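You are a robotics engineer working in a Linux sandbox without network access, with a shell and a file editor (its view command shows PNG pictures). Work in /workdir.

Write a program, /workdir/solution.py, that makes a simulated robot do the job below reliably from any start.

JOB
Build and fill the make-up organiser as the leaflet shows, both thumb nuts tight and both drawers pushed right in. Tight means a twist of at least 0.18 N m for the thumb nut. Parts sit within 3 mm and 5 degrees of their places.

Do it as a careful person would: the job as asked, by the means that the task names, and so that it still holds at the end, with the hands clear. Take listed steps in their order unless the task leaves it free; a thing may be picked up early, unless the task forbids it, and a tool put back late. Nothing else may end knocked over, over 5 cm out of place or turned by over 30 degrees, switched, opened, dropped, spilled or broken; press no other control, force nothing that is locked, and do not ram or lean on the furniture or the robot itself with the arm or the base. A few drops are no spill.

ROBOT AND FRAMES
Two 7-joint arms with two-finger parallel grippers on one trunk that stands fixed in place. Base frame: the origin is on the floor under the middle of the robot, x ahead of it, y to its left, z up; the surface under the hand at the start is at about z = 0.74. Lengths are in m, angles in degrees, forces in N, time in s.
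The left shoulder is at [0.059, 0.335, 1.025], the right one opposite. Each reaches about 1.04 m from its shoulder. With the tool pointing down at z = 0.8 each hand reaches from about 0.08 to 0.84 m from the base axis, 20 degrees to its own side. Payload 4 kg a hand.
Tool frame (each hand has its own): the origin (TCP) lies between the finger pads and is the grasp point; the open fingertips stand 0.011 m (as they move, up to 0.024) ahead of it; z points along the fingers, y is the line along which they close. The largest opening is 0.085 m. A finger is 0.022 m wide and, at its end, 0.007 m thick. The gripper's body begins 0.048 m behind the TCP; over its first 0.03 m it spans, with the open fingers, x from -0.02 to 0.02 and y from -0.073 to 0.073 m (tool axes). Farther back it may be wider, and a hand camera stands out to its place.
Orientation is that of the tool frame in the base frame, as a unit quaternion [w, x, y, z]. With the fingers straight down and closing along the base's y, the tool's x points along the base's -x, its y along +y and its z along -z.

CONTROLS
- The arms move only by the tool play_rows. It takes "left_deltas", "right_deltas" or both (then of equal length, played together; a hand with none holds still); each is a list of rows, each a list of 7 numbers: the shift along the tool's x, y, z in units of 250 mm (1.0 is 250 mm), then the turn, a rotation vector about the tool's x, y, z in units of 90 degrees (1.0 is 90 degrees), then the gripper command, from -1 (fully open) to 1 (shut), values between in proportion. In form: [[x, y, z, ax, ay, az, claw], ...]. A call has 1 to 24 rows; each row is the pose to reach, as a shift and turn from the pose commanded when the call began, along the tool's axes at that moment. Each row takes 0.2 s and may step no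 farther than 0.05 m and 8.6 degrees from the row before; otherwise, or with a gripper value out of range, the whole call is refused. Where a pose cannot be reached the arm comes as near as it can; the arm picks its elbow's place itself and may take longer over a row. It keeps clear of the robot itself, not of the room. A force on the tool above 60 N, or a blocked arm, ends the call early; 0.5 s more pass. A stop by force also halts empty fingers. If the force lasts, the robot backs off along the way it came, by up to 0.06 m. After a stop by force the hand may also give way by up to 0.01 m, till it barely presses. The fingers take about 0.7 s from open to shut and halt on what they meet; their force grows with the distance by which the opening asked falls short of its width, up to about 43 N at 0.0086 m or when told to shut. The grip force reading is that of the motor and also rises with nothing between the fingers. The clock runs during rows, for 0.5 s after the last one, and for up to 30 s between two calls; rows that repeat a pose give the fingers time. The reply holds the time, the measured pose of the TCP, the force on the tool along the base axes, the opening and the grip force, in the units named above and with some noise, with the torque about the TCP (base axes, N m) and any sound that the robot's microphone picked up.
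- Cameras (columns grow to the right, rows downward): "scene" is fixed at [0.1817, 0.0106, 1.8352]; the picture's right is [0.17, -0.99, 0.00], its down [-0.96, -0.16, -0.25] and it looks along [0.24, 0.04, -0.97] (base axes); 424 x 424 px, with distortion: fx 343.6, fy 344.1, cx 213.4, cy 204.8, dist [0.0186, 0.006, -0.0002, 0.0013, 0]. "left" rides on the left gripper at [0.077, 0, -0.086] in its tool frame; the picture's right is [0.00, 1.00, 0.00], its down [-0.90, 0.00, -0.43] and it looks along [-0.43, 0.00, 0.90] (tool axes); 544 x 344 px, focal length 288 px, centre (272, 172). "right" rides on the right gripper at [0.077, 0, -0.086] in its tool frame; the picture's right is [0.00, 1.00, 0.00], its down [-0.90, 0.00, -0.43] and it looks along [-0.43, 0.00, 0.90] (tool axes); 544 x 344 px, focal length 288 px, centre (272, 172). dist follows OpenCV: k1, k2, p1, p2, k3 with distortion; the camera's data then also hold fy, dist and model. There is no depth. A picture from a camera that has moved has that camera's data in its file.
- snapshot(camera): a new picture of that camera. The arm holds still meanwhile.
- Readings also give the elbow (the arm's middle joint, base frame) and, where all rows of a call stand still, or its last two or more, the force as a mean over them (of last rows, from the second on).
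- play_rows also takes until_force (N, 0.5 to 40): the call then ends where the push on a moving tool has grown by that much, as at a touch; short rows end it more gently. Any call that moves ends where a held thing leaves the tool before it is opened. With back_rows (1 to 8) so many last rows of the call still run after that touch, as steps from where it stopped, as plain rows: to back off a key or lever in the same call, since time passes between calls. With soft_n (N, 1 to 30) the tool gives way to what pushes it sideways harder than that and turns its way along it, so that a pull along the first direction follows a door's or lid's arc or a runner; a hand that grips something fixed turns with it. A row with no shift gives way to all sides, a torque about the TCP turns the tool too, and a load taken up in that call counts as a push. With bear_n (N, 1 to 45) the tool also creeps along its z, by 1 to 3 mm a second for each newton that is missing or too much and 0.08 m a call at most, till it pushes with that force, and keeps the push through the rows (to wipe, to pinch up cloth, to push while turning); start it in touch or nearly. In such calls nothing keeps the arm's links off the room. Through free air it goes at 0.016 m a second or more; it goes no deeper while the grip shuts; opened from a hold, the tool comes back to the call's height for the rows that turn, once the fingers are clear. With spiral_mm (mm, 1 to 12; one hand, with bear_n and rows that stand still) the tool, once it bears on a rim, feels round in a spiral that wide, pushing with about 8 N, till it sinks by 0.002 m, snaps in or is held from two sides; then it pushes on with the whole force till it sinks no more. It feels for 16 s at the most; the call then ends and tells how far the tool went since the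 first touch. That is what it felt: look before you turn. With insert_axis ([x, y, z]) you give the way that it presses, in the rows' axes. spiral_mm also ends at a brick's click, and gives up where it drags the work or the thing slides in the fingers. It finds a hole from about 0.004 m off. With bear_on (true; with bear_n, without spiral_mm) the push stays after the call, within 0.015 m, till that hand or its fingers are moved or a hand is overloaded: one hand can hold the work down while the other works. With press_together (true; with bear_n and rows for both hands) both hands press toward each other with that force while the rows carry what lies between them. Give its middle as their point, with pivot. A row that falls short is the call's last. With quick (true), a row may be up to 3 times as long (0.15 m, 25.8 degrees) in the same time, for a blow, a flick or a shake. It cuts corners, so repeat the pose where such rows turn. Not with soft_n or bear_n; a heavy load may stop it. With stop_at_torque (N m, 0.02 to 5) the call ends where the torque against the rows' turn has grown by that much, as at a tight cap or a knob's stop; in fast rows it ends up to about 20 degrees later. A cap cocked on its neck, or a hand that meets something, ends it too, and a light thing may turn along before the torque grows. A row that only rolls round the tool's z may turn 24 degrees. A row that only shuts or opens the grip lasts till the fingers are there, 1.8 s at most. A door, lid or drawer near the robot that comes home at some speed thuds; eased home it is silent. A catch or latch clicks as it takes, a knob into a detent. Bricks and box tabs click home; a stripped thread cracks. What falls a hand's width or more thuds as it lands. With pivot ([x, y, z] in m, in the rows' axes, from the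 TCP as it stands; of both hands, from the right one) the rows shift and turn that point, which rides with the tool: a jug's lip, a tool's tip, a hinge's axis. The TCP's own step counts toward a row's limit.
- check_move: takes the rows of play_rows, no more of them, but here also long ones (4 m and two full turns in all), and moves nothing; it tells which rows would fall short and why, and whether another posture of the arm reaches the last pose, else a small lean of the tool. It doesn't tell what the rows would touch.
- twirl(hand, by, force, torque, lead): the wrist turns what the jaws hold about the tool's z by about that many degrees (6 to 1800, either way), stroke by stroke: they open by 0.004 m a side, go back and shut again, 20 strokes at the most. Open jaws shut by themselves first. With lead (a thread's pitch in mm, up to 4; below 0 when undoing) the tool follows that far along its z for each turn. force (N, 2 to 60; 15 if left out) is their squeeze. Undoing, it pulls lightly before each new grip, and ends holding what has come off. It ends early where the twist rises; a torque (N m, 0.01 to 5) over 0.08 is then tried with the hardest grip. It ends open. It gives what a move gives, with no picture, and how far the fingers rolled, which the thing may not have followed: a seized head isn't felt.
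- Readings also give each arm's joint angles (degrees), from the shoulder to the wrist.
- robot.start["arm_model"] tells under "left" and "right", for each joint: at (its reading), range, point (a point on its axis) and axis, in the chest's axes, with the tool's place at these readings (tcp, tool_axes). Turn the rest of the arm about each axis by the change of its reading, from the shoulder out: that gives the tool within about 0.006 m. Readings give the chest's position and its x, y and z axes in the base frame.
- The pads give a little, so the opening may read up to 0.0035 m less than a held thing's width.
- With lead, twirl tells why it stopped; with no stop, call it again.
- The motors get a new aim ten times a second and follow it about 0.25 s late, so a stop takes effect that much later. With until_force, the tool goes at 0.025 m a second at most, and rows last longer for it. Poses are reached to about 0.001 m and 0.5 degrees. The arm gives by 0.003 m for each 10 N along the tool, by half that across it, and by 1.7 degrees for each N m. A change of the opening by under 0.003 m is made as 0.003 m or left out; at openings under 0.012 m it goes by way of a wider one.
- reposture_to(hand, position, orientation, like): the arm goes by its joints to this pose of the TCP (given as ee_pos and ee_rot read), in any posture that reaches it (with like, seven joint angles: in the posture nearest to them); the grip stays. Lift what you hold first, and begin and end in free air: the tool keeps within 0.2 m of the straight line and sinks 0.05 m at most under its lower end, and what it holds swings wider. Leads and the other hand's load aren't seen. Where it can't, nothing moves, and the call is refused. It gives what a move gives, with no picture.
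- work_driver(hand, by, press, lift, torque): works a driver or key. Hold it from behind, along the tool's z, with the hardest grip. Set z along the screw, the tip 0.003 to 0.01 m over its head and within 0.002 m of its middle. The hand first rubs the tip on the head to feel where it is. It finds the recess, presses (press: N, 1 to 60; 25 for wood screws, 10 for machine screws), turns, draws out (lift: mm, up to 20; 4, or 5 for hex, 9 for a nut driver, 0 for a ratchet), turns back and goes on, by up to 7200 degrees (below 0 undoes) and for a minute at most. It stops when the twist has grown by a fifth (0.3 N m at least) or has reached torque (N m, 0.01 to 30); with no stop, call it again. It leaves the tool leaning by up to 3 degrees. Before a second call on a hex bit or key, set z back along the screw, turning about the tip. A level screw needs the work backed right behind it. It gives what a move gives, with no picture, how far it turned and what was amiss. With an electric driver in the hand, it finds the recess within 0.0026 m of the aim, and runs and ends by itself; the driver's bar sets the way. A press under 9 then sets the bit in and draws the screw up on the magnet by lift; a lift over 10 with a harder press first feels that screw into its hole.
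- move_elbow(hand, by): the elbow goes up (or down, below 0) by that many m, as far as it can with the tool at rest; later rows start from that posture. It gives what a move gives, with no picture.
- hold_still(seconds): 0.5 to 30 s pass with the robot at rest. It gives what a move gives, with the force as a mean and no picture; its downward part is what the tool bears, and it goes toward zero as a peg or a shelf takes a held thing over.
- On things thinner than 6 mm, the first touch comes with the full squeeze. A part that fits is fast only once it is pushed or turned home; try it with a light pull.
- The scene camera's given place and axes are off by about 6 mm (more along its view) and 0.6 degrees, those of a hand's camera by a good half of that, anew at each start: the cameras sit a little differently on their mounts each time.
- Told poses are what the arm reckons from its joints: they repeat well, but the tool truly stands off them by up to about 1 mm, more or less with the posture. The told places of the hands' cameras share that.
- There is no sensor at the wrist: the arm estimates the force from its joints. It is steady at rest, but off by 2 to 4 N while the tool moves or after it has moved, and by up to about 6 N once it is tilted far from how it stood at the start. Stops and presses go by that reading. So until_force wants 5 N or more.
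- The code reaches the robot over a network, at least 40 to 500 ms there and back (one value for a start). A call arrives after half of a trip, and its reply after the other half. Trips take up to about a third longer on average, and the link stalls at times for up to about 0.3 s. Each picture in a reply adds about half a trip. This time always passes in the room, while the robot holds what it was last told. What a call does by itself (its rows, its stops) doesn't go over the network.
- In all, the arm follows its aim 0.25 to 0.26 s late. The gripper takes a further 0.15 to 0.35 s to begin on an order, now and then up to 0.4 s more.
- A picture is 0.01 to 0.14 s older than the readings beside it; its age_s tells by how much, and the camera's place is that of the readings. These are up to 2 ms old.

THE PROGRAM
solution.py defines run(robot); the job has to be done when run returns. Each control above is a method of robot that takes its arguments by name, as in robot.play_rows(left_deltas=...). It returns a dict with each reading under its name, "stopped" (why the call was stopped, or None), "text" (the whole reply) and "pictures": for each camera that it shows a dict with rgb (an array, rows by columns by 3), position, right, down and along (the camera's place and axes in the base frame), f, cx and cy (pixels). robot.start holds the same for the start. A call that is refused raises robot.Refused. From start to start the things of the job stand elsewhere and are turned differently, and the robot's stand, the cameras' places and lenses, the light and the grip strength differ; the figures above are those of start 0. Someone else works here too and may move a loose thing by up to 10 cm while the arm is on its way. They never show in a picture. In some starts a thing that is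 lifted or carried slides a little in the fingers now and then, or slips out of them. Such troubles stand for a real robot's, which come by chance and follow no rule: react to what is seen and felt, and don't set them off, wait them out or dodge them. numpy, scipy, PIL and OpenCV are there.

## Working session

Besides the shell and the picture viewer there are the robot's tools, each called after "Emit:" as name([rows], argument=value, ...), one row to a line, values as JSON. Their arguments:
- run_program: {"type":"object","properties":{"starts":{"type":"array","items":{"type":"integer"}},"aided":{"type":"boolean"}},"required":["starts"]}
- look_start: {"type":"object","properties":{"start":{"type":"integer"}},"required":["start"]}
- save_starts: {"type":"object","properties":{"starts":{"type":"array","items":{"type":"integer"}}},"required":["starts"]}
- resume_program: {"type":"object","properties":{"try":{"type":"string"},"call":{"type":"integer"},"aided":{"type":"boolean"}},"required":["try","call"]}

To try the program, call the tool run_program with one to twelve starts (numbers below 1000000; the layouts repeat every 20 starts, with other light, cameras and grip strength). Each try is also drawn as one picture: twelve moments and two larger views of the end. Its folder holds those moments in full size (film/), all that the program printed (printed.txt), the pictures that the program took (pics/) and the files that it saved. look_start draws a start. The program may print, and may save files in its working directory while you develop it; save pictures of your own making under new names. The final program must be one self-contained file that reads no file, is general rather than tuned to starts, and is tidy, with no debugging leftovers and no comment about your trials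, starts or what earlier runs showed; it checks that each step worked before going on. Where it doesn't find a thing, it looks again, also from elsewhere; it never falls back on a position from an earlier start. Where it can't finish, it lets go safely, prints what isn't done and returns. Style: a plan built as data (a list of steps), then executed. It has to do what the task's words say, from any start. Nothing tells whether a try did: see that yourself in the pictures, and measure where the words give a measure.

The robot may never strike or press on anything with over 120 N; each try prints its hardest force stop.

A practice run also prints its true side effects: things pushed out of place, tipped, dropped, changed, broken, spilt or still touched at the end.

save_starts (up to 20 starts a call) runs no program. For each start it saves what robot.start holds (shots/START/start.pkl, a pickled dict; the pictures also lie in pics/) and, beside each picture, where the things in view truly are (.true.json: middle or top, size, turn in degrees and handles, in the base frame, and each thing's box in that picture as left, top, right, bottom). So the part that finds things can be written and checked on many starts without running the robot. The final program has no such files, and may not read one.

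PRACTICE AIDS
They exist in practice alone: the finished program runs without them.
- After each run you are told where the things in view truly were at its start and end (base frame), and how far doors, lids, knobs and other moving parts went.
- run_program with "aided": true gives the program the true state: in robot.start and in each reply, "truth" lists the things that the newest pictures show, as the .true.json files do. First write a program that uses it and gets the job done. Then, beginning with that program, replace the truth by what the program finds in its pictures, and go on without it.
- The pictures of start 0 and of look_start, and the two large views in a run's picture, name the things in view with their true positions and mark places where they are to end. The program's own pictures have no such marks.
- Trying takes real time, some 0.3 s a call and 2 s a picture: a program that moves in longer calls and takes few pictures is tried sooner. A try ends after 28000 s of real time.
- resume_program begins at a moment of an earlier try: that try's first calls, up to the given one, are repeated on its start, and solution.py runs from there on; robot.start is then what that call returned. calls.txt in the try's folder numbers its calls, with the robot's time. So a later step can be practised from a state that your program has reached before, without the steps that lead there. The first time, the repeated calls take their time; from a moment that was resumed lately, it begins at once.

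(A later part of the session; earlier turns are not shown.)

```bash
cd /workdir && sed -n 1240,1770p solution.py
```

```text
    own = poses[:, :3, :3].transpose(0, 2, 1)
    fixed = np.broadcast_to(np.eye(3), own.shape)
    axes = np.concatenate([fixed, own, np.cross(own[:, :, None], fixed[:, None]).reshape(-1, 9, 3)], 1)
    lengths = np.linalg.norm(axes, axis=2, keepdims=True)
    axes = np.where(lengths > 1e-3, axes / (lengths + 1e-9), axes[:, :1]).transpose(0, 2, 1).astype(np.float32)
    turned = own.astype(np.float32) @ axes
    middles = boxes.mean(2) @ turned + poses[:, None, :3, 3] @ axes
    halves = np.ptp(boxes, axis=2) / 2 @ np.abs(turned)
    gaps = np.abs(middles[:, :, None] - (others.mean(2) @ axes)[:, None])
    gaps -= halves[:, :, None] + (np.ptp(others, axis=2) / 2 @ np.abs(axes))[:, None]
    return gaps.max(3).min((1, 2))


def separation(shape, poses, other, pose, enough=0.04):
    """How far a shape at each of the poses stays from another; exact only up to `enough`."""
    poses = inv(pose) @ poses
    gaps = np.linalg.norm(np.maximum(np.abs(poses[:, :3, :3] @ shape.middle + poses[:, :3, 3] - other.middle)
                                     - (other.high - other.middle), 0), axis=1) - shape.radius
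    for boxes, others in ((shape.bounds, other.bounds), (shape.boxes, other.bounds), (shape.boxes, other.boxes)):
        near = gaps < enough
        if near.any():
            gaps[near] = box_gaps(boxes, poses[near], others)
    return gaps


class Grip(NamedTuple):
    """The tool's pose in a part's frame, the width held and the opening around it (mm), and how poor a hold it is.

    One that isn't firm will do for carrying the part, but not for putting it in.
    """
    pose: np.ndarray
    width: int
    opening: int
    cost: float
    firm: bool = True


class Pinch(NamedTuple):
    """A family of grips: the fingers lean from `ahead` about the closing direction, and their tips pass a spot by a depth."""
    closing: np.ndarray
    width: int
    opening: int
    cost: float
    leans: Sequence
    spots: list
    ahead: np.ndarray = -UP


@lru_cache(None)
def grips_of(kind):
    found = []
    for closing, width, opening, cost, leans, spots, ahead in pinches(kind):
        for lean in leans:
            along = Rotation.from_rotvec(np.radians(lean) * closing).apply(unit(ahead - ahead @ closing * closing))
            for side in (1, -1):
                axes = np.c_[np.cross(side * closing, along), side * closing, along]
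                poses = np.array([frame(np.array(spot) * MM + along * (depth * MM - fingertip(width * MM)), axes)
                                  for spot, depth in spots])
                fitting = np.flatnonzero(separation(gripper_shape(opening), poses, SHAPES[kind], np.eye(4)) > 0.0012)
                found += [Grip(poses[index], width, opening, cost + 0.25 * index + blindness(SHAPES[kind], poses[index], width),
                               kind not in FRAME_PARTS or np.abs(closing).max() > 0.996) for index in fitting[:2]]
    return found


@lru_cache(None)
def makeshift_grips(kind):
    """The usual grips, also a little to the side or less deep, to lift a part out of a tight place."""
    grips = [grip._replace(pose=grip.pose @ at(aside, 0, -less), cost=grip.cost + abs(aside) / 6 + less, firm=False)
             for grip, aside, less in product(grips_of(kind), (0, -6, 6), (0, 1.3))]
    return [grip for grip in grips if separation(gripper_shape(grip.opening), grip.pose[None], SHAPES[kind], np.eye(4))[0] > 0.0012]


def blindness(shape, tool, width):
    """A cost for a grip in which the hand's own camera sees little of the part."""
    camera = tool @ CAMERA_MOUNT
    across, down, depth = apply(inv(camera), shape.points).T
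    shown = (np.abs(across) < 0.9 * depth) & (np.abs(down) < 0.57 * depth)
    shown &= ~hidden(shape.points, camera[:3, 3], [(shape, np.eye(4), -0.0002), (gripper_shape(width, False), tool, 0.0008)])
    levers = np.linalg.norm(shape.points - tool[:3, 3], axis=1)
    return 2 * np.exp(-levers[shown].sum() / levers.sum() / 0.06)


@lru_cache(None)
def pushes_of(kind):
    """Poses in which the shut fingers touch a drawer's knob from the front."""
    found = []
    for roll, pitch, spin in product((-40, -20, -10, 0, 10, 20, 40), (-16, -13, *range(-10, 61, 10)), (90, -90)):
        axes = rot("y", roll) @ rot("x", pitch) @ rot("z", spin) @ rot("y", 180)
        tip = np.array([0, -DRAWER[1] / 2 - KNOB_LENGTH, KNOB_Z]) * MM
        start = frame(tip + axes[:, 2] * (7 * MM * np.cos(np.radians(1.5 * pitch)) - fingertip(0)), axes)
        poses = moved([start] * 150, np.outer(np.arange(150), (0, -0.2 * MM, 0)))
        touching = np.flatnonzero(separation(gripper_shape(0), poses, SHAPES[kind], np.eye(4)) < 0)
        found.append(Grip(poses[touching[-1]], 0, 0, abs(roll) / 40 + abs(pitch) / 20))
    return found


def edge_pinches(closing, normal, width, spots):
    """Pinches across a sheet that lies flat, or with one of the two edges raised."""
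    return [Pinch(closing * np.cos(roll) + normal * np.sin(roll), round(width * np.cos(roll) + SHEET * abs(np.sin(roll))),
                  min(width + 15, 85), 3 + 5 * abs(roll), (0, 180), [(spot, 1 + width / 2 * abs(np.sin(roll)))], -normal)
            for roll in np.radians(range(-30, 31, 3)) for spot in spots]


def pinches(kind):
    """The pinches that suit a part; the dear ones are for a part that has tumbled."""
    x, y, z = np.eye(3)
    upper, around = range(-60, 61, 10), range(-180, 180, 30)
    if kind == "wall":
        return [Pinch(x, 5, 20, 0, upper, [((0, 28, 58), 14), ((0, 28, 63), 11)]),
                *(Pinch(x, 5, 20, 0.3, upper, [((0, along, 58), 14)]) for along in (48, 8)),
                Pinch(x, 5, 20, 1, upper, [((0, -36, 28), 12)]),
                *(Pinch(x, 5, 20, 2.5, around, [((0, *spot), 5)]) for spot in ((-48, 20), (50, 16), (0, 12))),
                *edge_pinches(z, x, 52, [(0, -33, 18.8)]), *edge_pinches(z, x, 75, [(0, 7, 37.5), (0, 53, 37.5)]),
                *edge_pinches(y, x, 64, [(0, 30, 54)])]
    if kind in ("mirror", "divider"):
        middle = [(0, 160), (-25, 152), (25, 152)] if kind == "mirror" else [(0, 58)]
        rim = list(product((-108, -22, 22, 108), (12,))) + [(-130, 58), (130, 58)] + [(-43, 123), (43, 123)] * (kind == "mirror")
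        return [*(Pinch(y, 5, 20, 0, upper, [((along, 0, height), 15)]) for along, height in middle),
                *(Pinch(y, 5, 20, abs(along) / 100, upper, [((along, 0, 58), 14)]) for along in (-100, -86, -72, 72, 86, 100)),
                *(Pinch(y, 5, 20, 3, around, [((along, 0, height), 5)]) for along, height in rim),
                *edge_pinches(z, y, 75, [(along, 0, 37.5) for along in (-20, 20, -72, 72, -105, 105)])]
    if kind == "deck":
        return [*(Pinch(y, 57, 68, 0, range(-50, 51, 10), [((end, 0, 2.5), 9), ((end, 0, 2.5), 5)]) for end in (-160, 160)),
                *edge_pinches(y, z, 57, [(along, 0, 2.5) for along in (0, -100, 100, -155, 155)]),
                *(Pinch(z, 5, 20, 4, around, [((along, side, 2.5), 4)], x) for along in (-50, 0, 50) for side in (-20, 20))]
    if kind == "nut":
        slants = ((0, (0, 180), 6.5, 3.5), (2, (-20, 20, -160, 160), 8, 2.5), (3, (-42, 42, -138, 138), 9.2, 0),
                  (3, (-110, -90, -70, 70, 90, 110), 8.5, 5))
        return [*(Pinch(rot("z", yaw) @ x, 26, 42, cost, leans, [((0, 0, height), depth)])
                  for cost, leans, height, depth in slants for yaw in range(0, 180, 15)),
                Pinch(z, 13, 28, 2, around, [((0, 0, 6.5), 5)], x)]
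    if kind == "drawer":
        knob = [((0, out, KNOB_Z), depth) for out, depth in ((-38, 8), (-40, 8), (-43, 8), (-44.5, 7), (-46, 6), (-49, 5))]
        return [*(Pinch(rot("y", roll) @ x, 15, 32, abs(roll) / 60, range(-75, 76, 15), knob) for roll in range(-45, 46, 15)),
                Pinch(y, 3, 18, 1.5, upper, [((0, 27.7, 27), 10)]),
                *(Pinch(x, 3, 16, 1.5, upper, [((side, -12.5, 28), 10), ((side, -9, 28), 10), ((side, 0, 27), 10)])
                  for side in (-38.2, 38.2)),
                Pinch(x, 15, 32, 2, (150, 180, 210), knob), Pinch(x, 79, 85, 4, around, [((0, 10, 19), 0)]),
                *(Pinch(y, 58, 72, 3, around, [((along, 0, 19), 2)]) for along in (-25, 25)),
                *(Pinch(z, 38, 52, 3, around, [((*spot, 19), 8)], y) for spot in ((-30, 8), (30, 8), (0, 20)))]
    if kind == "cup":
        return [*(Pinch(y, 36, 50, abs(along) / 60, upper, [((along, 0, 88), 10), ((along, 0, 91), 7)]) for along in (-18, 0, 18)),
                *(Pinch(x, 3, 16, 1, upper, [((side, 0, 88), 10), ((side, 0, 92), 7)]) for side in (-37.7, 37.7)),
                Pinch(x, 78, 85, 1.5, upper, [((0, 0, 88), 10), ((0, 0, 91), 7)]),
                *(Pinch(y, 36, 50, 3, around, [((along, 0, height), 8)]) for along in (-24, 24) for height in (15, 45)),
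                *(Pinch(x, 78, 85, 4, around, [((0, 0, height), 2)]) for height in (15, 45, 75))]
    return [*(Pinch(closing, 18, 32, 0, upper, [((0, 0, 74), 10), ((0, 0, 75), 7)]) for closing in (x, y)),
            *(Pinch(closing, 18, 32, 1, (-90, -72, -60, 60, 72, 90), [((0, 0, height), 1.5)])
              for closing in (x, y) for height in (70, 25)),
            *(Pinch(closing, 18, 32, 2, (-150, -120, 120, 150, 180), [((0, 0, 12), 4)]) for closing in (x, y)),
            Pinch(z, 82, 85, 6, range(-180, 180, 15), [((0, 0, 41), 3)], x)]


def symmetries(kind):
    """The turns that leave a part as it was."""
    count = {"divider": 2, "deck": 2, "cup": 2, "lipstick": 4, "nut": 24}.get(kind, 1)
    return [turn("z", 360 * index / count) for index in range(count)]


# ---------------------------------------------------------------- planning moves

ROOMY = 0.025
BACK = 0.05
LIFT = np.array([0 * UP, 0.03 * UP])
TRUNK = Shape([[(-300, 150), (-450, 450), (0, 1150)]])
TABLE_TOP = Shape([[(0, 1500), (-1500, 1500), (-700, 0)]])


class Berth(NamedTuple):
    """A pose for a part, and the shifts that lead from there out into free air."""
    pose: np.ndarray
    way: np.ndarray

    def shifts(self):
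        return np.vstack([self.way[:1]] + [np.linspace(a, b, 3)[1:] for a, b in zip(self.way, self.way[1:])])


class Meeting(NamedTuple):
    """A pose in the air at which the other hand takes a part over, and its grip."""
    pose: np.ndarray
    grip: Grip


@lru_cache(None)
def limb_shape(length):
    return Shape([[span(0, 100), span(0, 100), (-length / MM - 30, 50)]])


def other_hand(hand):
    return HANDS[1 - HANDS.index(hand)]


def cheapest(costs, count):
    """The indices of the least finite costs."""
    order = np.argsort(costs, axis=None, kind="stable")[:count]
    return [np.unravel_index(index, costs.shape) for index in order if np.isfinite(costs.flat[index])]


class Planner:
    """Tells which poses and ways are free, from the things known and the arms' build."""

    def __init__(self, start, things):
        self.things = things
        self.arms = {hand: Kinematics(start, hand) for hand in HANDS}
        self.ignored, self.failed_grips = [], []
        self.area = None

    def obstacles(self, moving=None):
        return [(thing.shape, thing.placed()) for thing in self.things
                if thing.holder not in HANDS and thing is not moving and thing not in self.ignored]

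    def clearance(self, shape, poses, obstacles):
        gaps = np.full(len(poses), 0.04)
        for other, pose in obstacles + [(TABLE_TOP, shift(z=TABLE)), (TRUNK, np.eye(4))]:
            gaps = np.minimum(gaps, separation(shape, poses, other, pose))
        return gaps

    def room(self, hand, tools):
        """The least room of the joints (degrees) at each of the poses, whatever the stack's shape."""
        arm = self.arms[hand]
        return arm.room(arm.solve(tools.reshape(-1, 4, 4))).reshape(tools.shape[:-2])

    def limbs(self, hand, tools):
        """The forearm's and the upper arm's shapes and poses."""
        arm = self.arms[hand]
        elbows, wrists = arm.bones(arm.solve(tools))
        limbs = []
        for start, end, length in ((elbows, wrists, arm.fore), (arm.shoulder, elbows, arm.upper)):
            along = unit(end - start)
            across = unit(np.cross(along, (0.01, 0.02, 1)))
            poses = np.tile(np.eye(4), (len(tools), 1, 1))
            poses[:, :3, :3], poses[:, :3, 3] = np.stack([across, np.cross(along, across), along], 2), end
            limbs.append((limb_shape(length), poses))
        return limbs

    def hand_clearance(self, hand, tools, opening, obstacles):
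        """How far the gripper and the forearm stay from everything at each of these poses."""
        gaps = self.clearance(gripper_shape(opening), tools, obstacles)
        forearm, poses = self.limbs(hand, tools)[0]
        for other, pose in obstacles:
            gaps = np.minimum(gaps, separation(forearm, poses, other, pose))
        return gaps

    def arm_clearance(self, hand, tools, load, other):
        """How far an arm and its load stay from the other arm, which is given as (tool pose, load)."""
        def bodies(name, poses, held):
            return (self.limbs(name, poses) + [(gripper_shape(60), poses)]
                    + ([(held.shape, poses @ held.pose)] if held else []))
        theirs = bodies(other_hand(hand), other[0][None], other[1])
        return np.min([separation(shape, poses, their, pose[0], 0.1)
                       for shape, poses in bodies(hand, tools, load) for their, pose in theirs], 0)

    def is_blocked(self, thing, berth):
        """Whether another loose part lies in a thing's way to its berth."""
        poses = np.array([moved(berth.pose, step) for step in berth.shifts()])
        return any(separation(thing.shape, poses, other.shape, other.pose).min() < 0 for other in self.things
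                   if other.holder is None and other.kind in PARTS and other not in [thing] + self.ignored)

    def rate(self, hand, thing, grips, berth):
        """The cost of each grip on a part that comes to a berth or leaves it; inf where it can't be done."""
        tools = berth.pose @ np.array([grip.pose for grip in grips])
        carried = np.stack([moved(tools, step) for step in berth.shifts()], 1)
        emptied = np.stack([carried[:, 0] @ shift(z=-back) for back in (0, BACK / 2, BACK)], 1)
        room = self.room(hand, np.concatenate([carried, emptied], 1)).min(1)
        gaps, obstacles = np.where((room > 0) & (tools[:, 2, 2] < -0.25), 0.04, -1), self.obstacles(thing)
        for stack, sizes in ((emptied, [grip.opening for grip in grips]), (carried, [grip.width for grip in grips])):
            for size in set(sizes):
                some = (gaps > 0.0012) & (np.array(sizes) == size)
                if some.any():
                    least = self.hand_clearance(hand, stack[some].reshape(-1, 4, 4), size, obstacles)
                    gaps[some] = np.minimum(gaps[some], least.reshape(some.sum(), -1).min(1))
        costs = (np.array([grip.cost for grip in grips]) / 2 + 3 * (1 + tools[:, 2, 2]) - 1.5 * self.arms[hand].sign * tools[:, 1, 3]
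                 + 1.5 * np.exp(-np.maximum(room, 0) / 10) + np.exp(-np.maximum(gaps, 0) / 0.004))
< truncated lines 274-315 >
...ay."""
            lowest = apply(pose @ load.pose, load.shape.corners)[:, 2].min() if load else np.inf
            crossing = np.linalg.norm((goal - start)[:2, 3]) > 0.1
            return 0.2 * (crossing and min(lowest, pose[2, 3] - 0.025) < TABLE + 0.105)

        def exits(pose):
            inward = unit((arm.shoulder - pose[:3, 3]) * (1, 1, 0))
            least = min(clearance(pose[None])[0] - 0.0005, 0.008)
            found = [(lowness(pose), np.zeros((0, 4, 4)), pose)] if least >= 0.008 else []
            back, slant = -pose[:3, 2], unit(UP + inward)
            for first, second in ((UP, UP), (back, UP), (UP, slant), (unit(2 * UP + inward),) * 2, (back, slant),
                                  (unit(UP + 2 * inward), slant), (back, back), (unit(2 * UP - inward),) * 2):
                line = moved([pose] * 11, np.cumsum([0.02 * first] * 3 + [0.03 * second] * 8, 0))
                gaps = clearance(line)
                good = np.cumprod((gaps >= least) & (room_unspun(line) > min(room_unspun(pose[None])[0], -3)))
                found += [(0.03 * index + 0.001 * len(found) + lowness(line[index]), line[:index + 1], line[index])
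                          for index in (1, 2, 4, 6, 8, 10) if good[index] and gaps[index] > 0.012]
            return found

        if room_unspun(goal[None])[0] < -5:
            return None
        pairs = sorted(product(exits(start), exits(goal)), key=lambda pair: pair[0][0] + pair[1][0])
        random, best = np.random.default_rng(0), (0.008, None)
        courses = [(pair, np.zeros(6)) for pair in pairs[:6] + pairs[6::max(len(pairs) // 30, 1)] + pairs[-3:]]
        courses += [(pairs[random.integers(len(pairs))], random.normal(0, (10, 8, 8, 15, 10, 30)) * index / effort * 2)
                    for index in range(effort if pairs else 0)]
        for ((_, out, first), (_, back, last)), bulge in courses:
            ends = arm.solve(np.array([first, last]))
            ends[0, 5] = spin + wrap(ends[0, 5] - spin)

            def joints(shares):
                return ends[0] + np.outer(shares, ends[1] - ends[0]) + np.outer(np.sin(np.pi * shares), bulge)

            if bulge.any() and best[0] > 0.016:
                break
            if arm.room(joints(np.linspace(0, 1, 9))).min() < min(arm.room(ends).min() - 1, 5):
                continue
            fine = arm.forward(joints(np.linspace(0, 1, 40)))
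            steps = np.maximum(np.linalg.norm(np.diff(fine[:, :3, 3], axis=0), axis=1) / 0.04,
                               Rotation.from_matrix((inv(fine[:-1]) @ fine[1:])[:, :3, :3]).magnitude() / np.radians(7.2))
            travel = np.r_[0, np.cumsum(steps)]
            shares = np.interp(np.linspace(0, travel[-1], 2 * int(travel[-1]) + 3), travel, np.linspace(0, 1, 40))
            middle = arm.forward(joints(shares))
            gaps = clearance(middle)
            away = np.linalg.norm(middle[:, None, :3, 3] - middle[[0, -1], :3, 3], axis=2)
            least = (gaps + np.maximum(ROOMY + 0.002 - gaps[[0, -1]] - 0.3 * away, 0).max(1)).min()
            if least > best[0] and gaps.min() > 0.006:
                best = (least, np.concatenate([out, middle[2::2], back[-2::-1], [goal]]))
            if best[0] >= ROOMY:
                break
        return best[1]

    def can_carry(self, hand, thing, grip, start, goal):
        """Whether a part can be carried from one pose to another in this grip."""
        start, goal = start @ grip.pose, goal @ grip.pose
        spin = self.arms[hand].solve(start[None])[0, 5]
        return self.route(hand, start, spin, goal, grip.width, Thing(thing.kind, inv(grip.pose)), moving=thing) is not None

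    def twist(self, hand, starts, goals):
        """A cost for how far the wrist has to spin between tool poses."""
        spins = [self.arms[hand].solve(poses.reshape(-1, 4, 4))[:, 5].reshape(poses.shape[:-2]) for poses in (starts, goals)]
        return np.abs(spins[1] - spins[0]) / 250

    def seating(self, hand, thing, grip, start, berth):
        """The berth, turned so that a part held in this grip can be brought there from `start`, or None."""
        goals = berth.pose @ np.array(symmetries(thing.kind))
        costs = self.rate_seatings(hand, thing, [grip], berth)[:, 0] + self.twist(hand, start @ grip.pose, goals @ grip.pose)
        for index, in cheapest(costs, 3):
            if self.can_carry(hand, thing, grip, start, moved(goals[index], berth.way[-1])):
                return Berth(goals[index], berth.way)
        return None

    def good_grips(self, hand, thing, berth, count):
        grips = grips_of(thing.kind)
        return [grips[index] for index, in cheapest(self.rate_seatings(hand, thing, grips, berth).min(0), count)]

    def spot(self, hand, thing, grip, start, takers, shunned=None, stance=np.eye(4)):
        """A free berth on the table for a held part, from which one of the takers (hand, grip) can fetch it."""
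        grid = np.array(list(product(np.arange(0.2, 0.8, 0.025), np.arange(-0.6, 0.6, 0.025))))
        grid = grid[[cv2.pointPolygonTest(self.area, (x, y), True) > min(thing.shape.radius / 2, 0.035) for x, y in grid]]
        if shunned is not None:
            grid = grid[np.linalg.norm(grid[:, None] - shunned[:, :2], axis=2).min(1) > 0.16]
        turns = np.array([turn("z", yaw) @ stance for yaw in range(0, 360, 15 if thing.kind in FRAME_PARTS else 30)])
        poses = np.array([shift(x, y, TABLE) @ turns for x, y in grid]).reshape(-1, 4, 4)
        gaps = np.min([separation(thing.shape, poses, *pair) for pair in self.obstacles(thing)], 0)
        poses, gaps = poses[gaps > 0.012], np.minimum(gaps[gaps > 0.012], 0.04)
        if not len(poses) or not takers:
            return None
        rooms = np.array([self.room(name, poses @ other.pose) for name, other in takers])
        rooms = np.minimum(np.minimum(rooms, self.room(hand, poses @ grip.pose)), 25)
        costs = -rooms / 25 - gaps / 0.03 + np.linalg.norm(poses[:, :3, 3] - start[:3, 3], axis=1)
        costs = np.where(rooms > 3, costs + 0.05 * np.arange(len(takers))[:, None], np.inf)
        for index, in cheapest(costs.min(0), 60):
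            berth, (name, other) = Berth(poses[index], LIFT), takers[costs[:, index].argmin()]
            if (np.isfinite(self.rate(hand, thing, [grip], berth) + self.rate(name, thing, [other], berth))[0]
                    and self.can_carry(hand, thing, grip, start, moved(berth.pose, LIFT[-1]))):
                return berth
        return None

    def open_spot(self, hand, thing, grip, start):
        """A free berth at which a held part is laid down as it hangs, within reach of both hands if that can be."""
        hanging = frame(rotation=start[:3, :3]) @ shift(*-thing.shape.middle)
        lowest = min(apply(hanging, thing.shape.surface())[:, 2].min(),
                     apply(hanging @ grip.pose, gripper_shape(grip.width).surface(0.02))[:, 2].min() - 0.004)
        spots = (self.spot(hand, thing, grip, start, [(taker, grip)], stance=shift(z=-lowest) @ hanging)
                 for taker in (other_hand(hand), hand))
        return next(filter(None, spots), None)

    def meeting(self, hand, thing, grip, start, offered):
        """A meeting at which the other hand takes a held part over in one of the offered grips, or None."""
        taker, obstacles = other_hand(hand), self.obstacles(thing)
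        turns = np.concatenate([euler("zx", *np.array(list(product(range(0, 360, 15), (0, 90, -90)))).T),
                                Rotation.random(200, random_state=0).as_matrix()])
        poses = np.array([frame(place, rotation) for rotation in turns
                          for place in product((0.38, 0.48), (-0.1, 0, 0.1), (1.0, 1.08))]) @ shift(*-thing.shape.middle)
        poses = poses[np.min([self.room(hand, poses @ grip.pose @ shift(z=-back)) for back in (0, BACK)], 0) > 5]
        backs = np.array([shift(z=-back) for back in (0, BACK / 2, BACK)])
        apart_by = np.array([min(separation(gripper_shape(other.opening), other.pose @ backs, gripper_shape(grip.opening),
                                            grip.pose @ back).min() for back in backs) for other in offered])
        shut_by = np.array([separation(gripper_shape(other.width), other.pose[None], gripper_shape(grip.width), grip.pose)[0]
                            for other in offered])
        costs = 0.02 * np.arange(len(offered)) - 50 * np.minimum(apart_by, 0.04) + 3 * ((apart_by < 0.008) | (shut_by < 0.0015))
        costs[(apart_by < 0.005) | (shut_by < -0.001)] = np.inf
        for index, in cheapest(costs, 6) if len(poses) else []:
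            given, taken = poses @ grip.pose, poses @ offered[index].pose
            rooms = np.minimum(self.room(hand, given), self.room(taker, taken[:, None] @ backs).min(1))
            costs = np.where(rooms > 5, given[:, 2, 2] + taken[:, 2, 2] - np.minimum(rooms, 25) / 25, np.inf)
            for which, in cheapest(costs, 60):
                limbs = [self.limbs(name, tools[which][None]) for name, tools in ((hand, given), (taker, taken))]
                if (min(separation(*first, second[0], second[1][0], 0.1)[0] for first, second in product(*limbs)) > 0.06
                        and self.hand_clearance(taker, taken[which] @ backs, offered[index].opening, obstacles).min() > 0.03
                        and self.clearance(thing.shape, poses[which][None], obstacles)[0] > 0.03
                        and self.can_carry(hand, thing, grip, start, poses[which])):
                    return Meeting(poses[which], offered[index])
        return None

    def detour(self, hand, thing, grip, start, offers):
        """Where a held part goes so as to change its grip for one of the offers (hand: grips), or None."""
        if thing.kind in STANDERS:
            berth = self.spot(hand, thing, grip, start, [(name, other) for name in HANDS for other in offers[name][:12]])
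            if berth:
                return berth
        return self.meeting(hand, thing, grip, start, offers[other_hand(hand)]) if offers[other_hand(hand)] else None

    def offers(self, thing, berth):
        return {hand: self.good_grips(hand, thing, berth, 80) for hand in HANDS}

    def fetching(self, things, berth):
        """Which hand is to pick up which of the things, and in which grip, for it to get to the berth; or None."""
        grips, goals = grips_of(things[0].kind), berth.pose @ np.array(symmetries(things[0].kind))
        held = np.array([grip.pose for grip in grips])
        takes = np.array([[self.rate_takings(hand, thing, grips) for hand in HANDS] for thing in things])
        puts = np.array([self.rate_seatings(hand, things[0], grips, berth) for hand in HANDS])
        twists = np.array([[self.twist(hand, thing.placed() @ held, goals[:, None] @ held) for hand in HANDS] for thing in things])
        for which, side, index in cheapest((takes[:, :, None] + puts + twists).min(2), 12):
            thing, hand = things[which], HANDS[side]
            if self.seating(hand, thing, grips[index], moved(thing.placed(), LIFT[-1]), berth):
                return hand, thing, grips[index]
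        offers = self.offers(things[0], berth)
        for side in HANDS:
            if things[0].kind not in STANDERS and not offers[other_hand(side)]:
                takes[:, HANDS.index(side)] = np.inf
        candidates = cheapest(takes, 200)
        for which, side, index in candidates[:4] + candidates[4::5] if any(offers.values()) else []:
            thing, hand = things[which], HANDS[side]
            if self.detour(hand, thing, grips[index], moved(thing.placed(), LIFT[-1]), offers):
                return hand, thing, grips[index]
        return None

    def shifting(self, thing):
        """Which hand can at least lift a part and lay it down in the open, and in which grip; or None."""
        grips = makeshift_grips(thing.kind)
        costs = np.array([self.rate_takings(hand, thing, grips) for hand in HANDS])
        for side, index in cheapest(costs, 40)[::4]:
            if self.open_spot(HANDS[side], thing, grips[index], moved(thing.placed(), LIFT[-1])):
                return HANDS[side], thing, grips[index]
        return None

    def dragging(self, thing):
        """Which hand can press its shut fingers on a part and draw it into the open, from which pose, by which shift; or None."""
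        pose, obstacles = thing.placed(), self.obstacles(thing)
        middle, shares = apply(pose, thing.shape.middle), np.linspace(0, 1, 7)[:, None]
        pulls = np.array([rot("z", yaw) @ (length, 0, 0) for length, yaw in product((0.03, 0.06, 0.1), range(0, 360, 30))])
        costs = []
        for pull in pulls:
            gaps = np.array([separation(thing.shape, moved([pose] * 7, shares * pull), *pair) for pair in obstacles])
            outside = max(-cv2.pointPolygonTest(self.area, tuple(middle[:2] + pull[:2]), True), 0)
            free = (gaps.min(1) > np.minimum(gaps[:, 0], 0.003) - 0.001).all()
            costs.append(2 * np.linalg.norm(pull) + 30 * outside + np.exp(-gaps[:, -1] / 0.015).sum() if free else np.inf)
        azimuth, lean, spin = np.array(list(product(range(0, 360, 10), (1, 15, 30, 45), range(0, 360, 90)))).T
        touches = np.tile(shift(*middle + 0.12 * UP), (len(spin), 1, 1))
        touches[:, :3, :3] = euler("ZYZ", azimuth, 180 - lean, spin)
        touches = touches @ shift(z=-fingertip(0))
        for _ in range(12):
            touches = moved(touches, -np.outer(separation(gripper_shape(0), touches, thing.shape, pose), UP))
        for index, in cheapest(np.array(costs), 12):
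            tools = np.stack([moved(touches, step) for step in (BACK * UP, *shares[::2] * pulls[index])], 1)
            gaps = self.clearance(gripper_shape(0), tools.reshape(-1, 4, 4), obstacles).reshape(len(tools), -1).min(1)
            rooms = np.minimum([self.room(hand, tools).min(1) for hand in HANDS], np.minimum(gaps / MM, 20))
            for side, which in cheapest(np.where(rooms > 1.2, lean / 5 - rooms, np.inf), 1):
                return HANDS[side], touches[which], pulls[index]
        return None

    def viewpoints(self, hand, target, distances, tilts, others=()):
        """Free tool poses from which the camera has the target a little above its picture's middle."""
        distance, tilt, azimuth, roll = np.array(list(product(distances, tilts, range(0, 360, 30), range(0, 360, 45)))).T
        cameras = np.tile(np.eye(4), (len(roll), 1, 1))
        cameras[:, :3, :3] = euler("ZYZ", azimuth, 180 - tilt, roll)
        cameras[:, :3, 3] = target - distance[:, None] * cameras[:, :3, 2]
        tools = cameras @ turn("x", -8) @ inv(CAMERA_MOUNT)
        tools = tools[(self.room(hand, tools) > 10) & (tools[:, 2, 2] < -0.1)]
        if len(tools):
            tools = tools[self.hand_clearance(hand, tools, 85, self.obstacles()) > 0.03]
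        for other in others:
            if len(tools):
                tools = tools[self.arm_clearance(hand, tools, None, other) > 0.06]
        return tools
```

```bash
cd /workdir && sed -n 1770,2290p solution.py
```

```text
        return tools


# ---------------------------------------------------------------- getting about and looking

RACKED = {"wall": spread(0.7, 1, 0.2, 0.1, 1, 0.3), "mirror": spread(1, 0.7, 0.2, 1, 0.1, 0.2),
          "divider": spread(1, 0.7, 0.2, 1, 0.1, 0.2)}


def overhead(x, y):
    """The tool pose from which the camera looks straight down on a place of the table."""
    return frame((x, y, TABLE + 0.48), rot("z", -90) @ rot("x", 180)) @ inv(CAMERA_MOUNT)


def within_reach(places):
    return (places[:, 0] > 0.17) & (np.hypot(places[:, 0] - 0.06, np.abs(places[:, 1]) - 0.33) < 0.84)


def around(place, radius, shunned=()):
    """A test for places within reach that are near to one place, and not at any of some others."""
    def allowed(places):
        distances = [np.linalg.norm(places[:, :2] - centre[:2], axis=1) for centre in (place, *shunned)]
        return within_reach(places) & (distances[0] < radius) & np.all(np.greater(distances[1:], 0.025), 0)
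    return allowed


def facing_robot(places):
    return (np.abs(places[:, 0] - 0.7) < 0.27) & (np.abs(places[:, 1]) < 0.6) & (np.sin(places[:, 2]) < -0.6)


class Bench:
    """The robot at its table: what it knows of the things, and how it gets about among them."""

    def __init__(self, robot):
        self.rig = Rig(robot)
        self.arms = self.rig.arms
        self.things = []
        self.doubted, self.strays, self.missing = [], [], []
        self.sureness = {}
        self.planner = Planner(robot.start, self.things)
        self.base = None

    def load(self, hand):
        return next((thing for thing in self.things if thing.holder == hand), None)

    def free_hand(self, place):
        return next(hand for hand in (HANDS if place[1] > 0 else HANDS[::-1]) if not self.load(hand))

    def riders(self, holder):
        return [thing for thing in self.things if thing.holder is holder and thing.kind in FRAME_PARTS]

    def standers(self):
        return [thing for thing in self.things if thing.holder is None and thing.kind in STANDERS]

    def doubt(self, thing):
        if thing not in self.doubted:
            self.doubted.append(thing)

    def lose(self, thing):
        """Count a part as lying about, to be looked for and fetched anew."""
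        thing.holder, thing.pose = None, thing.placed(self.rig.tools())
        self.strays.append(thing)
        self.doubt(thing)

    def look(self, *hands):
        """New views; loose things that are missing from them are noted."""
        views = self.rig.look(*hands)
        for thing in self.standers():
            if any(seems_gone(thing, view, self.things) for view in views):
                self.doubt(thing)
        return views

    def try_travel(self, hand, goal, effort=0):
        """Take a hand to a pose if there is a free way, planning anew where the arm falls short."""
        arm, other, model = self.arms[hand], other_hand(hand), self.planner.arms[hand]
        for _ in range(3):
            rows = self.planner.route(hand, arm.aimed(), model.sign * arm.reading("joint angles")[6], goal,
                                      round(max(arm.gap(), 0) / MM), self.load(hand),
                                      (self.arms[other].pose(), self.load(other)), effort=effort)
            if rows is None:
                return False
            arrived = arm.follow(rows)
            if np.linalg.norm(model.bones(model.solve(arm.told()[None]))[0] - arm.reading("elbow")) > 0.1:
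                arm.raise_elbow()
            if arrived:
                return True
        return False

    def travel(self, hand, goal):
        """Take a hand to a pose; the other one steps aside if it is in the way."""
        self.unwind(hand)
        if not self.try_travel(hand, goal, 60):
            self.park(other_hand(hand))
            if not self.try_travel(hand, goal, 500):
                raise Trouble(f"there is no free way for the {hand} hand")

    def parking(self, hand):
        return overhead(0.42, 0.58 * self.planner.arms[hand].sign)

    def park(self, hand):
        arm, parking = self.arms[hand], self.parking(hand)
        there = apart(arm.aimed(), parking)[0] < 0.02 or self.try_travel(hand, parking, 300)
        if not there and (self.load(hand) or arm.pose()[2, 3] < TABLE + 0.27):
            raise Trouble(f"the {hand} hand finds no way aside")
        if not there or arm.wound_up():
            self.swing_to_parking(hand)

    def swing_to_parking(self, hand):
        model, parking = self.planner.arms[hand], self.parking(hand)
        self.arms[hand].swing(parking, model.as_read(model.solve(parking[None])[0]))

    def unwind(self, hand):
        if self.arms[hand].wound_up():
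            with suppress(Trouble):
                self.park(hand)

    def make_room(self, hand, tools):
        """Park the other hand if it is too near to these poses."""
        other = other_hand(hand)
        if self.planner.arm_clearance(hand, np.array(tools), self.load(hand), (self.arms[other].pose(), None)).min() < 0.06:
            self.park(other)

    def stand_at_best(self, hand, tools, merits):
        """Take a hand to the best of these poses that it can get to. Tells whether there was one."""
        if not len(tools):
            return False
        self.unwind(hand)
        model = self.planner.arms[hand]
        joints, now = model.solve(tools), model.solve(self.arms[hand].aimed()[None])
        costs = np.abs(joints - now).max(1) / 900 + 0.2 * np.exp(-model.room(joints) / 15) - merits
        return any(self.try_travel(hand, tools[index]) for index, in cheapest(costs, 8))

    def watch(self, hand, thing, poses, others=()):
        """Put a hand's camera where it sees much of a thing at these poses, clear of the other arm at `others`."""
        other = other_hand(hand)
        points = thing.shape.points[::max(len(thing.shape.points) // 40, 1)]
        points = np.vstack([apply(pose, points) for pose in poses])
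        normal = poses[0][:3, (thing.shape.high - thing.shape.low).argmin()]
        others = [(tool, self.load(other)) for tool in [self.arms[other].pose(), *others]]
        nearest = 0.15 + 0.7 * thing.shape.radius
        tools = self.planner.viewpoints(hand, points.mean(0), nearest + np.array([0, 0.07, 0.15, 0.25]), (25, 45, 62), others)
        blockers = [(shape, pose, 0) for shape, pose in self.planner.obstacles(thing)]
        blockers += [(gripper_shape(30), tool, 0) for tool, _ in others[:2]]
        shown, merits = {}, []
        for camera in tools @ CAMERA_MOUNT:
            eye, local = camera[:3, 3], apply(inv(camera), points)
            key = tuple(eye.round(3))
            if key not in shown:
                shown[key] = ~hidden(points, eye, blockers)
            across, down = local[:, :2].T / local[:, 2]
            framed = (np.abs(across) < 0.9) & (down > -0.55) & (down < 0.2)
            facing = 0.5 + 0.5 * abs(camera[:3, 2] @ normal) if thing.kind in FRAME_PARTS else 1
            merits.append((shown[key] & framed).mean() * facing * (nearest / local[:, 2].mean()) ** 0.7)
        self.arms[hand].jaws(OPENING)
        return self.stand_at_best(hand, tools, np.array(merits))

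    def look_around(self, hand, place, distances, tilts, count, thing=None):
        """Views of a place, or of the thing there, from several sides, with the camera turned another way each time."""
        other, views = other_hand(hand), []
        self.arms[hand].jaws(OPENING)
        tools = self.planner.viewpoints(hand, place, distances, tilts, [(self.arms[other].pose(), self.load(other))])
        blind = hidden((tools @ CAMERA_MOUNT)[:, :3, 3], place, [(*pair, 0) for pair in self.planner.obstacles(thing)])
        for _ in range(count):
            merits = -0.3 * tools[:, 2, 2] - 0.7 * blind
            for view in views:
                taken = view.tools[hand]
                merits += 0.5 * np.exp(-tools[:, :3, 0] @ taken[:3, 0] / 3) - np.exp(
                    -np.linalg.norm((tools - taken) @ CAMERA_MOUNT[:, 3], axis=1) / 0.15)
            if self.stand_at_best(hand, tools, merits):
                views += self.rig.look(hand)
        return views

    def overview(self):
        """Views of the whole table."""
        views = []
        for hand, outer, inner in (("left", 0.48, 0.12), ("right", -0.40, -0.08)):
            if self.load(hand):
                continue
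            self.arms[hand].jaws(OPENING)
            for x, y in ((0.62, outer), (0.37, outer), (0.37, inner), (0.62, inner)):
                if self.try_travel(hand, overhead(x, y)):
                    views += self.rig.look(hand)
            for target, heading in (((0.62, inner), (1, 0)), ((0.55, outer * 0.85), (0.5, np.sign(outer)))):
                tools = self.planner.viewpoints(hand, np.r_[target, TABLE], (0.5, 0.56), (30, 40))
                if self.stand_at_best(hand, tools, 3 * (tools @ CAMERA_MOUNT)[:, :2, 2] @ unit(np.array(heading))):
                    views += self.rig.look(hand)
            self.park(hand)
        return views

    def survey(self, stock):
        """Look the table over, find all things and calibrate the cameras."""
        unknown = Thing("unknown", shift(z=TABLE))
        self.things.append(unknown)
        for hand, arm in self.arms.items():
            arm.go(shift(z=max(1.13 - arm.aimed()[2, 3], 0)) @ arm.aimed())
            self.swing_to_parking(hand)
        views = self.overview()
        self.things.remove(unknown)
        self.take_stock(stock, views)
        for hand in HANDS:
            end = 0.07 * np.sign(self.base.pose[1, 0]) * self.planner.arms[hand].sign
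            views += self.look_around(hand, apply(self.base.pose, (end, 0, 0)), (0.22,), (15, 30), 3, self.base)
            self.park(hand)
        fit({thing: STANDING for thing in self.things if thing.holder is None and len(thing.shape.points)}, views,
            self.things, (3, 2, 1.5), calibrate=True)
        self.planner.area = cv2.convexHull(np.array([thing.placed()[:2, 3] for thing in self.things], np.float32))

    def take_stock(self, stock, views):
        for kind, colour, riders in stock:
            thing, rest = Thing(kind, np.eye(4), colour), rests_of(kind)[0]
            riders = [Thing(name, at(*place), holder=thing) for name, place in riders]
            rating, share = locate(thing, riders, [rest], views, self.things, facing_robot if kind == "leaflet" else within_reach)
            if kind in STANDERS and (rating < 0.2 or share < 0.55):
                self.doubt(thing)
            self.things += [thing] + riders
            if kind == "base":
                self.base = thing
            if kind == "drawer":
                face_knob(thing, views, self.things)
            if kind == "deck":
                fit({self.base: STANDING, thing: STANDING}, views, self.things, (6, 4, 2.5, 1.5), calibrate=True)
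                self.things.append(Thing("deck rest", thing.pose @ inv(rest)))

    def refind(self, thing):
        """Look again for a thing: around where it was, then all over the table. Gives the views, and whether they show it."""
        last, riders = thing.pose, self.riders(thing)
        middle, mistaken = apply(last, thing.shape.middle), []
        with suppress(Trouble):
            self.park(other_hand(self.free_hand(middle)))
        distance = 0.28 + thing.shape.radius
        views = self.look_around(self.free_hand(middle), np.r_[middle[:2], TABLE + 0.01], (distance, distance + 0.08), (10, 30), 3)
        known = [other for other in self.things if other not in self.doubted + riders and other.holder not in HANDS]
        for radius in (0.3, np.inf):
            if radius > 1:
                views += self.overview()
            for _ in range(3):
                if not (views and relocate(thing, riders, last, views, known, around(middle, radius, mistaken))):
                    break
                if thing.kind not in PARTS or self.examine(thing, views, known):
                    return views, True
                mistaken.append(apply(thing.pose, thing.shape.middle))
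            thing.pose = last
        return views, False

    def examine(self, thing, views, known):
        """Add close views of a part that was found from afar. Tells whether they show it too."""
        first, middle = thing.pose, apply(thing.pose, thing.shape.middle)
        hand, nearest = self.free_hand(middle), 0.15 + 0.7 * thing.shape.radius
        ignored, self.planner.ignored = self.planner.ignored, []
        with suppress(Trouble):
            self.park(other_hand(hand))
        close = self.look_around(hand, middle, (nearest, nearest + 0.06), (15, 35), 2, thing)
        views += close
        found = relocate(thing, [], first, views, known, around(middle, 0.06))
        if found and thing.kind in REVERSIBLE:
            votes = way_round_votes(thing, views + self.look_at_end(hand, thing) if thing.kind in TUBS else close, self.things)
            thing.pose, self.sureness[thing] = thing.pose @ reversal(thing) if votes < 0 else thing.pose, abs(votes)
        if found and thing.kind == "drawer":
            face_knob(thing, views, self.things)
        if found and in_sight(thing, close, self.things):
            found = fit({thing: JOLTED}, close, self.things, (3, 2, 1.5))[thing] > 0.5
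        if not found:
            thing.pose, self.planner.ignored = first, ignored
        return found

    def look_at_end(self, hand, tub):
        """A view of a tub's mouth or bottom, since its outline is the same either way up."""
        middle, axis, other = apply(tub.placed(), tub.shape.middle), tub.placed()[:3, 2], other_hand(hand)
        tools = self.planner.viewpoints(hand, middle, (0.25, 0.32), (20, 45, 60), [(self.arms[other].pose(), self.load(other))])
        eyes = (tools @ CAMERA_MOUNT)[:, :3, 3]
        facing = unit(eyes - middle) @ axis
        ends = middle + np.outer(np.sign(facing), axis) * tub.shape.middle[2]
        blind = hidden(ends, eyes, [(*pair, 0.005) for pair in self.planner.obstacles(tub)])
        return self.rig.look(hand) if self.stand_at_best(hand, tools, 2 * np.abs(facing) - blind) else []

    def settle_doubts(self):
        """Find the things that are in doubt, and what they have knocked over.

        A part that can't be found is left out till it is needed.
        """
        settled = []
        while self.doubted:
            thing = self.doubted[0]
            views, found = self.refind(thing)
            if thing is self.base and not found:
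                raise Trouble("the base is nowhere to be seen")
            settled.append(self.doubted.pop(0))
            if thing.kind in PARTS and not found:
                self.things.remove(thing)
                self.missing.append(thing)
            for rider in self.riders(thing) if thing is not self.base else []:
                if not found or best_fit(rider, [rider.pose], RACKED[rider.kind], views, self.things) < 0.45:
                    self.lose(rider)
            for other in self.standers():
                if other not in settled and has_left(other, views, self.things):
                    self.doubt(other)
        self.planner.ignored = []


# ---------------------------------------------------------------- handling parts

IN_HAND = spread(1, 0.3, 1, 0.2, 1, 0.2)
SLIPPED = spread(4, 0.3, 4, 0.4, 8, 0.4)


class Hold(NamedTuple):
    """How a hand holds its part: the grip, and the part's pose between the pads."""
    grip: Grip
    pose: np.ndarray


def held_as(pose, grip):
    """The hold nearest to a pose in the hand; the pads leave a part free only in their own plane."""
    return Hold(grip, from_vector(to_vector(pose @ grip.pose) * (1, 0, 1, 0, 1, 0)) @ inv(grip.pose))


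class Handling(Bench):
    """Picking parts up, keeping track of them in the hand, passing them on and putting them down."""

    def __init__(self, robot):
        super().__init__(robot)
        self.holds, self.origins = {}, {}

    def turn_over(self, thing):
        """Note that a part is the other way round than was thought."""
        thing.pose = thing.pose @ reversal(thing)
        if thing.holder in HANDS:
            grip = self.holds[thing.holder].grip
            self.holds[thing.holder] = held_as(thing.pose, grip._replace(pose=reversal(thing) @ grip.pose))

    def check_way_round(self, thing, views):
        """Add what views tell to how sure it is which way round a part is that had to be looked for."""
        if thing in self.sureness:
            earlier = min(self.sureness[thing], 0 if thing.kind == "nut" else 8)
            self.sureness[thing] = earlier + way_round_votes(thing, views, self.things)
            if self.sureness[thing] < -1:
                self.sureness[thing] *= -1
                self.turn_over(thing)
                raise Trouble(f"the {thing.kind} is the other way round")

    def refit(self, thing, views, freedom):
        """Fit a part that is about to be gripped to new views."""
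        rack = thing.holder
        if not in_sight(thing, views, self.things):
            return
        self.check_way_round(thing, views)
        saved = {member: member.pose for member in (thing, rack or thing)}
        if rack:
            freedom = RACKED[thing.kind]
            share = fit({thing: freedom, rack: SLID}, views, self.things, (4, 3, 2, 1.5), riders=self.riders(rack))[thing]
        if not rack or share < 0.5:
            share = best_fit(thing, nearby(thing.pose), freedom, views, self.things)
        if share < 0.5:
            for member, pose in saved.items():
                member.pose = pose
            self.doubt(rack or thing)
            raise Trouble(f"the {thing.kind} isn't where it was")

    def pinching(self, hand, grip):
        """Whether the shut fingers have something of this grip's width between them."""
        return max(grip.width - 4, 1.2) < self.arms[hand].gap() / MM < grip.width + 3

    def has_lost(self, hand):
        return self.load(hand) is not None and not self.pinching(hand, self.holds[hand].grip)

    def grasp(self, hand, thing, grip, freedom=SLID):
        """Close a hand on a part; if that fails, the hand draws back and the grip counts as a failed one."""
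        arm = self.arms[hand]
        self.planner.failed_grips.append((thing, grip))
        arm.jaws(grip.opening * MM)
        self.travel(hand, thing.placed() @ grip.pose @ shift(z=-BACK))
        self.refit(thing, self.look(hand), freedom)
        if any(np.linalg.norm((other.placed() - thing.placed())[:2, 3]) < 0.25 for other in self.doubted if other is not thing):
            raise Trouble(f"something near the {thing.kind} was moved")
        start = thing.placed() @ grip.pose @ shift(z=0.006 - BACK)
        arm.go(start)
        try:
            if arm.feel(thing.placed() @ grip.pose, 8, 0.005):
                raise Trouble(f"the fingers met something on their way to the {thing.kind}")
            self.refit(thing, self.look(hand), freedom)
            arm.jaws((grip.width - 7) * MM)
            if not self.pinching(hand, grip):
                raise Trouble(f"the fingers didn't close on the {thing.kind}")
            arm.jaws(0)
        except Trouble:
            arm.jaws(grip.opening * MM)
            arm.go(start)
            self.doubt(thing.holder or thing)
            raise
        self.planner.failed_grips.pop()
        self.holds[hand] = held_as(inv(arm.pose()) @ thing.placed(), grip)
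        thing.holder, thing.pose = hand, self.holds[hand].pose
        if thing in self.doubted:
            self.doubted.remove(thing)

    def pick(self, hand, thing, grip):
        self.make_room(hand, [thing.placed() @ grip.pose @ shift(z=-back) for back in (0, BACK)])
        self.grasp(hand, thing, grip)
        if thing.kind in STANDERS or thing not in self.origins:
            self.origins[thing] = thing.placed(self.rig.tools())
        self.arms[hand].go(moved(self.arms[hand].aimed(), LIFT[-1]))
        self.measure(hand, self.look(hand))

    def measure(self, hand, views, over_base=False, guided=False):
        """Fit what a hand holds to new views; where its edges have gone, it has slid and is searched for.

        A part that is `guided` by its seat is half hidden, and has little room to turn.
        """
        thing, hold = self.load(hand), self.holds[hand]
        if self.has_lost(hand):
            raise Trouble(f"the {thing.kind} has left the fingers")
        if not in_sight(thing, views, self.things):
            return
        self.check_way_round(thing, views)
        before, riders = thing.pose, self.riders(self.base) if over_base else ()

        def settle(candidate, play=IN_HAND):
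            freedom = {thing: play, self.base: SLID} if over_base else {thing: play}
            share = fit(freedom, views, self.things, (4, 3, 2, 1.5), priors={thing: candidate.pose}, riders=riders)[thing]
            risen = max(-(thing.pose @ hold.grip.pose)[2, 3] / MM - 1.5, 0)
            return share - 0.03 * min(risen, 5), candidate, thing.pose, self.base.pose

        best, pad = settle(hold), shift(z=0.012)
        jumped = thing.kind in FRAME_PARTS and np.linalg.norm((to_vector(thing.pose @ inv(hold.pose)) / IN_HAND)[::2]) > 2.2
        if apart(before, thing.pose)[0] > 0.0015:
            thing.pose = before
            still = settle(hold._replace(pose=before), IN_HAND / 5)
            if still[0] > best[0] + 0.04:
                best, jumped = still, False
        for enough, margin, shifts, turns in ((1, -0.01, (-3, 0, 3), range(-6, 7, 1)),
                                              (0.82, 0.08, (-4, 0, 4), range(-12, 13, 3)),
                                              (0.4 if guided else 0.6, 0.08, (-10, -4, 2, 8), range(-60, 61, 8)))[not jumped:]:
            if best[0] > enough:
                break
            starts = [pad @ at(x, 0, z + 3) @ turn("y", angle) @ inv(pad) @ hold.pose
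                      for x, z, angle in product(shifts, shifts, turns)]
            starts.sort(key=lambda start: -edge_share(thing, start, views, self.things, 4))
            best_fit(thing, [best[2] if margin < 0 else inv(hold.grip.pose)] + starts[:8], SLIPPED, views, self.things, (5, 3.5, 2.5, 1.5))
            slid = held_as(thing.pose, hold.grip)
            thing.pose = slid.pose
            found = settle(slid)
            if found[0] > best[0] + margin:
                best = found
        share, self.holds[hand], thing.pose, self.base.pose = best
        if share < 0.4:
            raise Trouble(f"the {thing.kind} isn't in the hand as it was")
        if apart(before, thing.pose)[1] > 12:
            raise Trouble(f"the {thing.kind} has turned in the fingers")

    def release(self, hand, holder=None):
        arm, thing = self.arms[hand], self.load(hand)
        pose = arm.pose() @ thing.pose
        arm.jaws(max(self.holds[hand].grip.opening * MM, arm.gap() + 0.005))
        thing.holder, thing.pose = holder, inv(holder.pose) @ pose if holder else pose
        arm.go(arm.aimed() @ shift(z=-BACK))

    def hand_over(self, hand, meeting):
        thing, giver, taker = self.load(hand), self.arms[hand], other_hand(hand)
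        self.park(taker)
        self.travel(hand, meeting.pose @ inv(thing.pose))
        self.measure(hand, self.look(hand))
        held = thing.pose
        thing.holder, thing.pose = None, giver.pose() @ held
        try:
            self.grasp(taker, thing, meeting.grip, spread(2, 2, 2, 0.7, 0.7, 0.7))
        except Trouble:
            turned = (inv(giver.pose() @ held) @ thing.pose)[0, 0] < 0
            thing.holder, thing.pose = hand, held
            if turned:
                self.turn_over(thing)
            self.doubted[:] = [other for other in self.doubted if other is not thing]
            raise
        giver.jaws(self.holds[hand].grip.opening * MM)
        giver.go(giver.aimed() @ shift(z=-BACK))
        self.park(hand)
        self.measure(taker, self.look(taker))

    def set_down(self, hand, berth):
        arm, thing = self.arms[hand], self.load(hand)
        self.make_room(hand, [berth.pose @ inv(thing.pose)])
        self.travel(hand, moved(berth.pose, LIFT[-1]) @ inv(thing.pose))
        for reach in (2, 4, 6):
            self.measure(hand, self.look(hand))
            arm.go(moved(berth.pose, 0.024 * UP) @ inv(thing.pose))
            arm.feel(moved(berth.pose, -0.003 * UP) @ inv(thing.pose))
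            if (arm.pose() @ thing.pose - berth.pose)[2, 3] > 0.003:
                arm.spiral(6, reach)
            if (arm.pose() @ thing.pose - berth.pose)[2, 3] < 0.006 or thing.kind in STANDERS:
                break
        self.release(hand)
        thing.pose = berth.pose

    def drag(self, thing, hand, touch, pull):
        """Draw a part out of a place where it can't be gripped, with the shut fingers pressed on it."""
        arm = self.arms[hand]
        arm.jaws(0)
        self.make_room(hand, [touch])
        self.travel(hand, moved(touch, BACK * UP))
        arm.feel(moved(touch, -0.003 * UP))
        arm.play([arm.aimed()] * 8 + list(between(arm.aimed(), moved(arm.aimed(), pull), 0.002)), free=False, bear_n=10)
        arm.aim_anew()
        self.lose(thing)
        arm.go(moved(arm.aimed(), BACK * UP))

    def leave_below(self, hand):
        """Lower what a hand holds till it touches something, and let go of it there."""
        thing = self.load(hand)
        self.arms[hand].feel(moved(self.arms[hand].aimed(), -0.4 * UP), pace=0.005)
        self.release(hand)
        self.lose(thing)

    def recover(self):
        """After a mishap, note what has left the hands, and put down what hangs in them in an unknown way."""
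        for hand, arm in self.arms.items():
            if self.load(hand):
                self.rig.call("hold_still", seconds=1)
            if not self.has_lost(hand):
                continue
            self.planner.ignored = [self.load(hand)]
            with suppress(Trouble):
                if arm.gap() > 0.0012:
```

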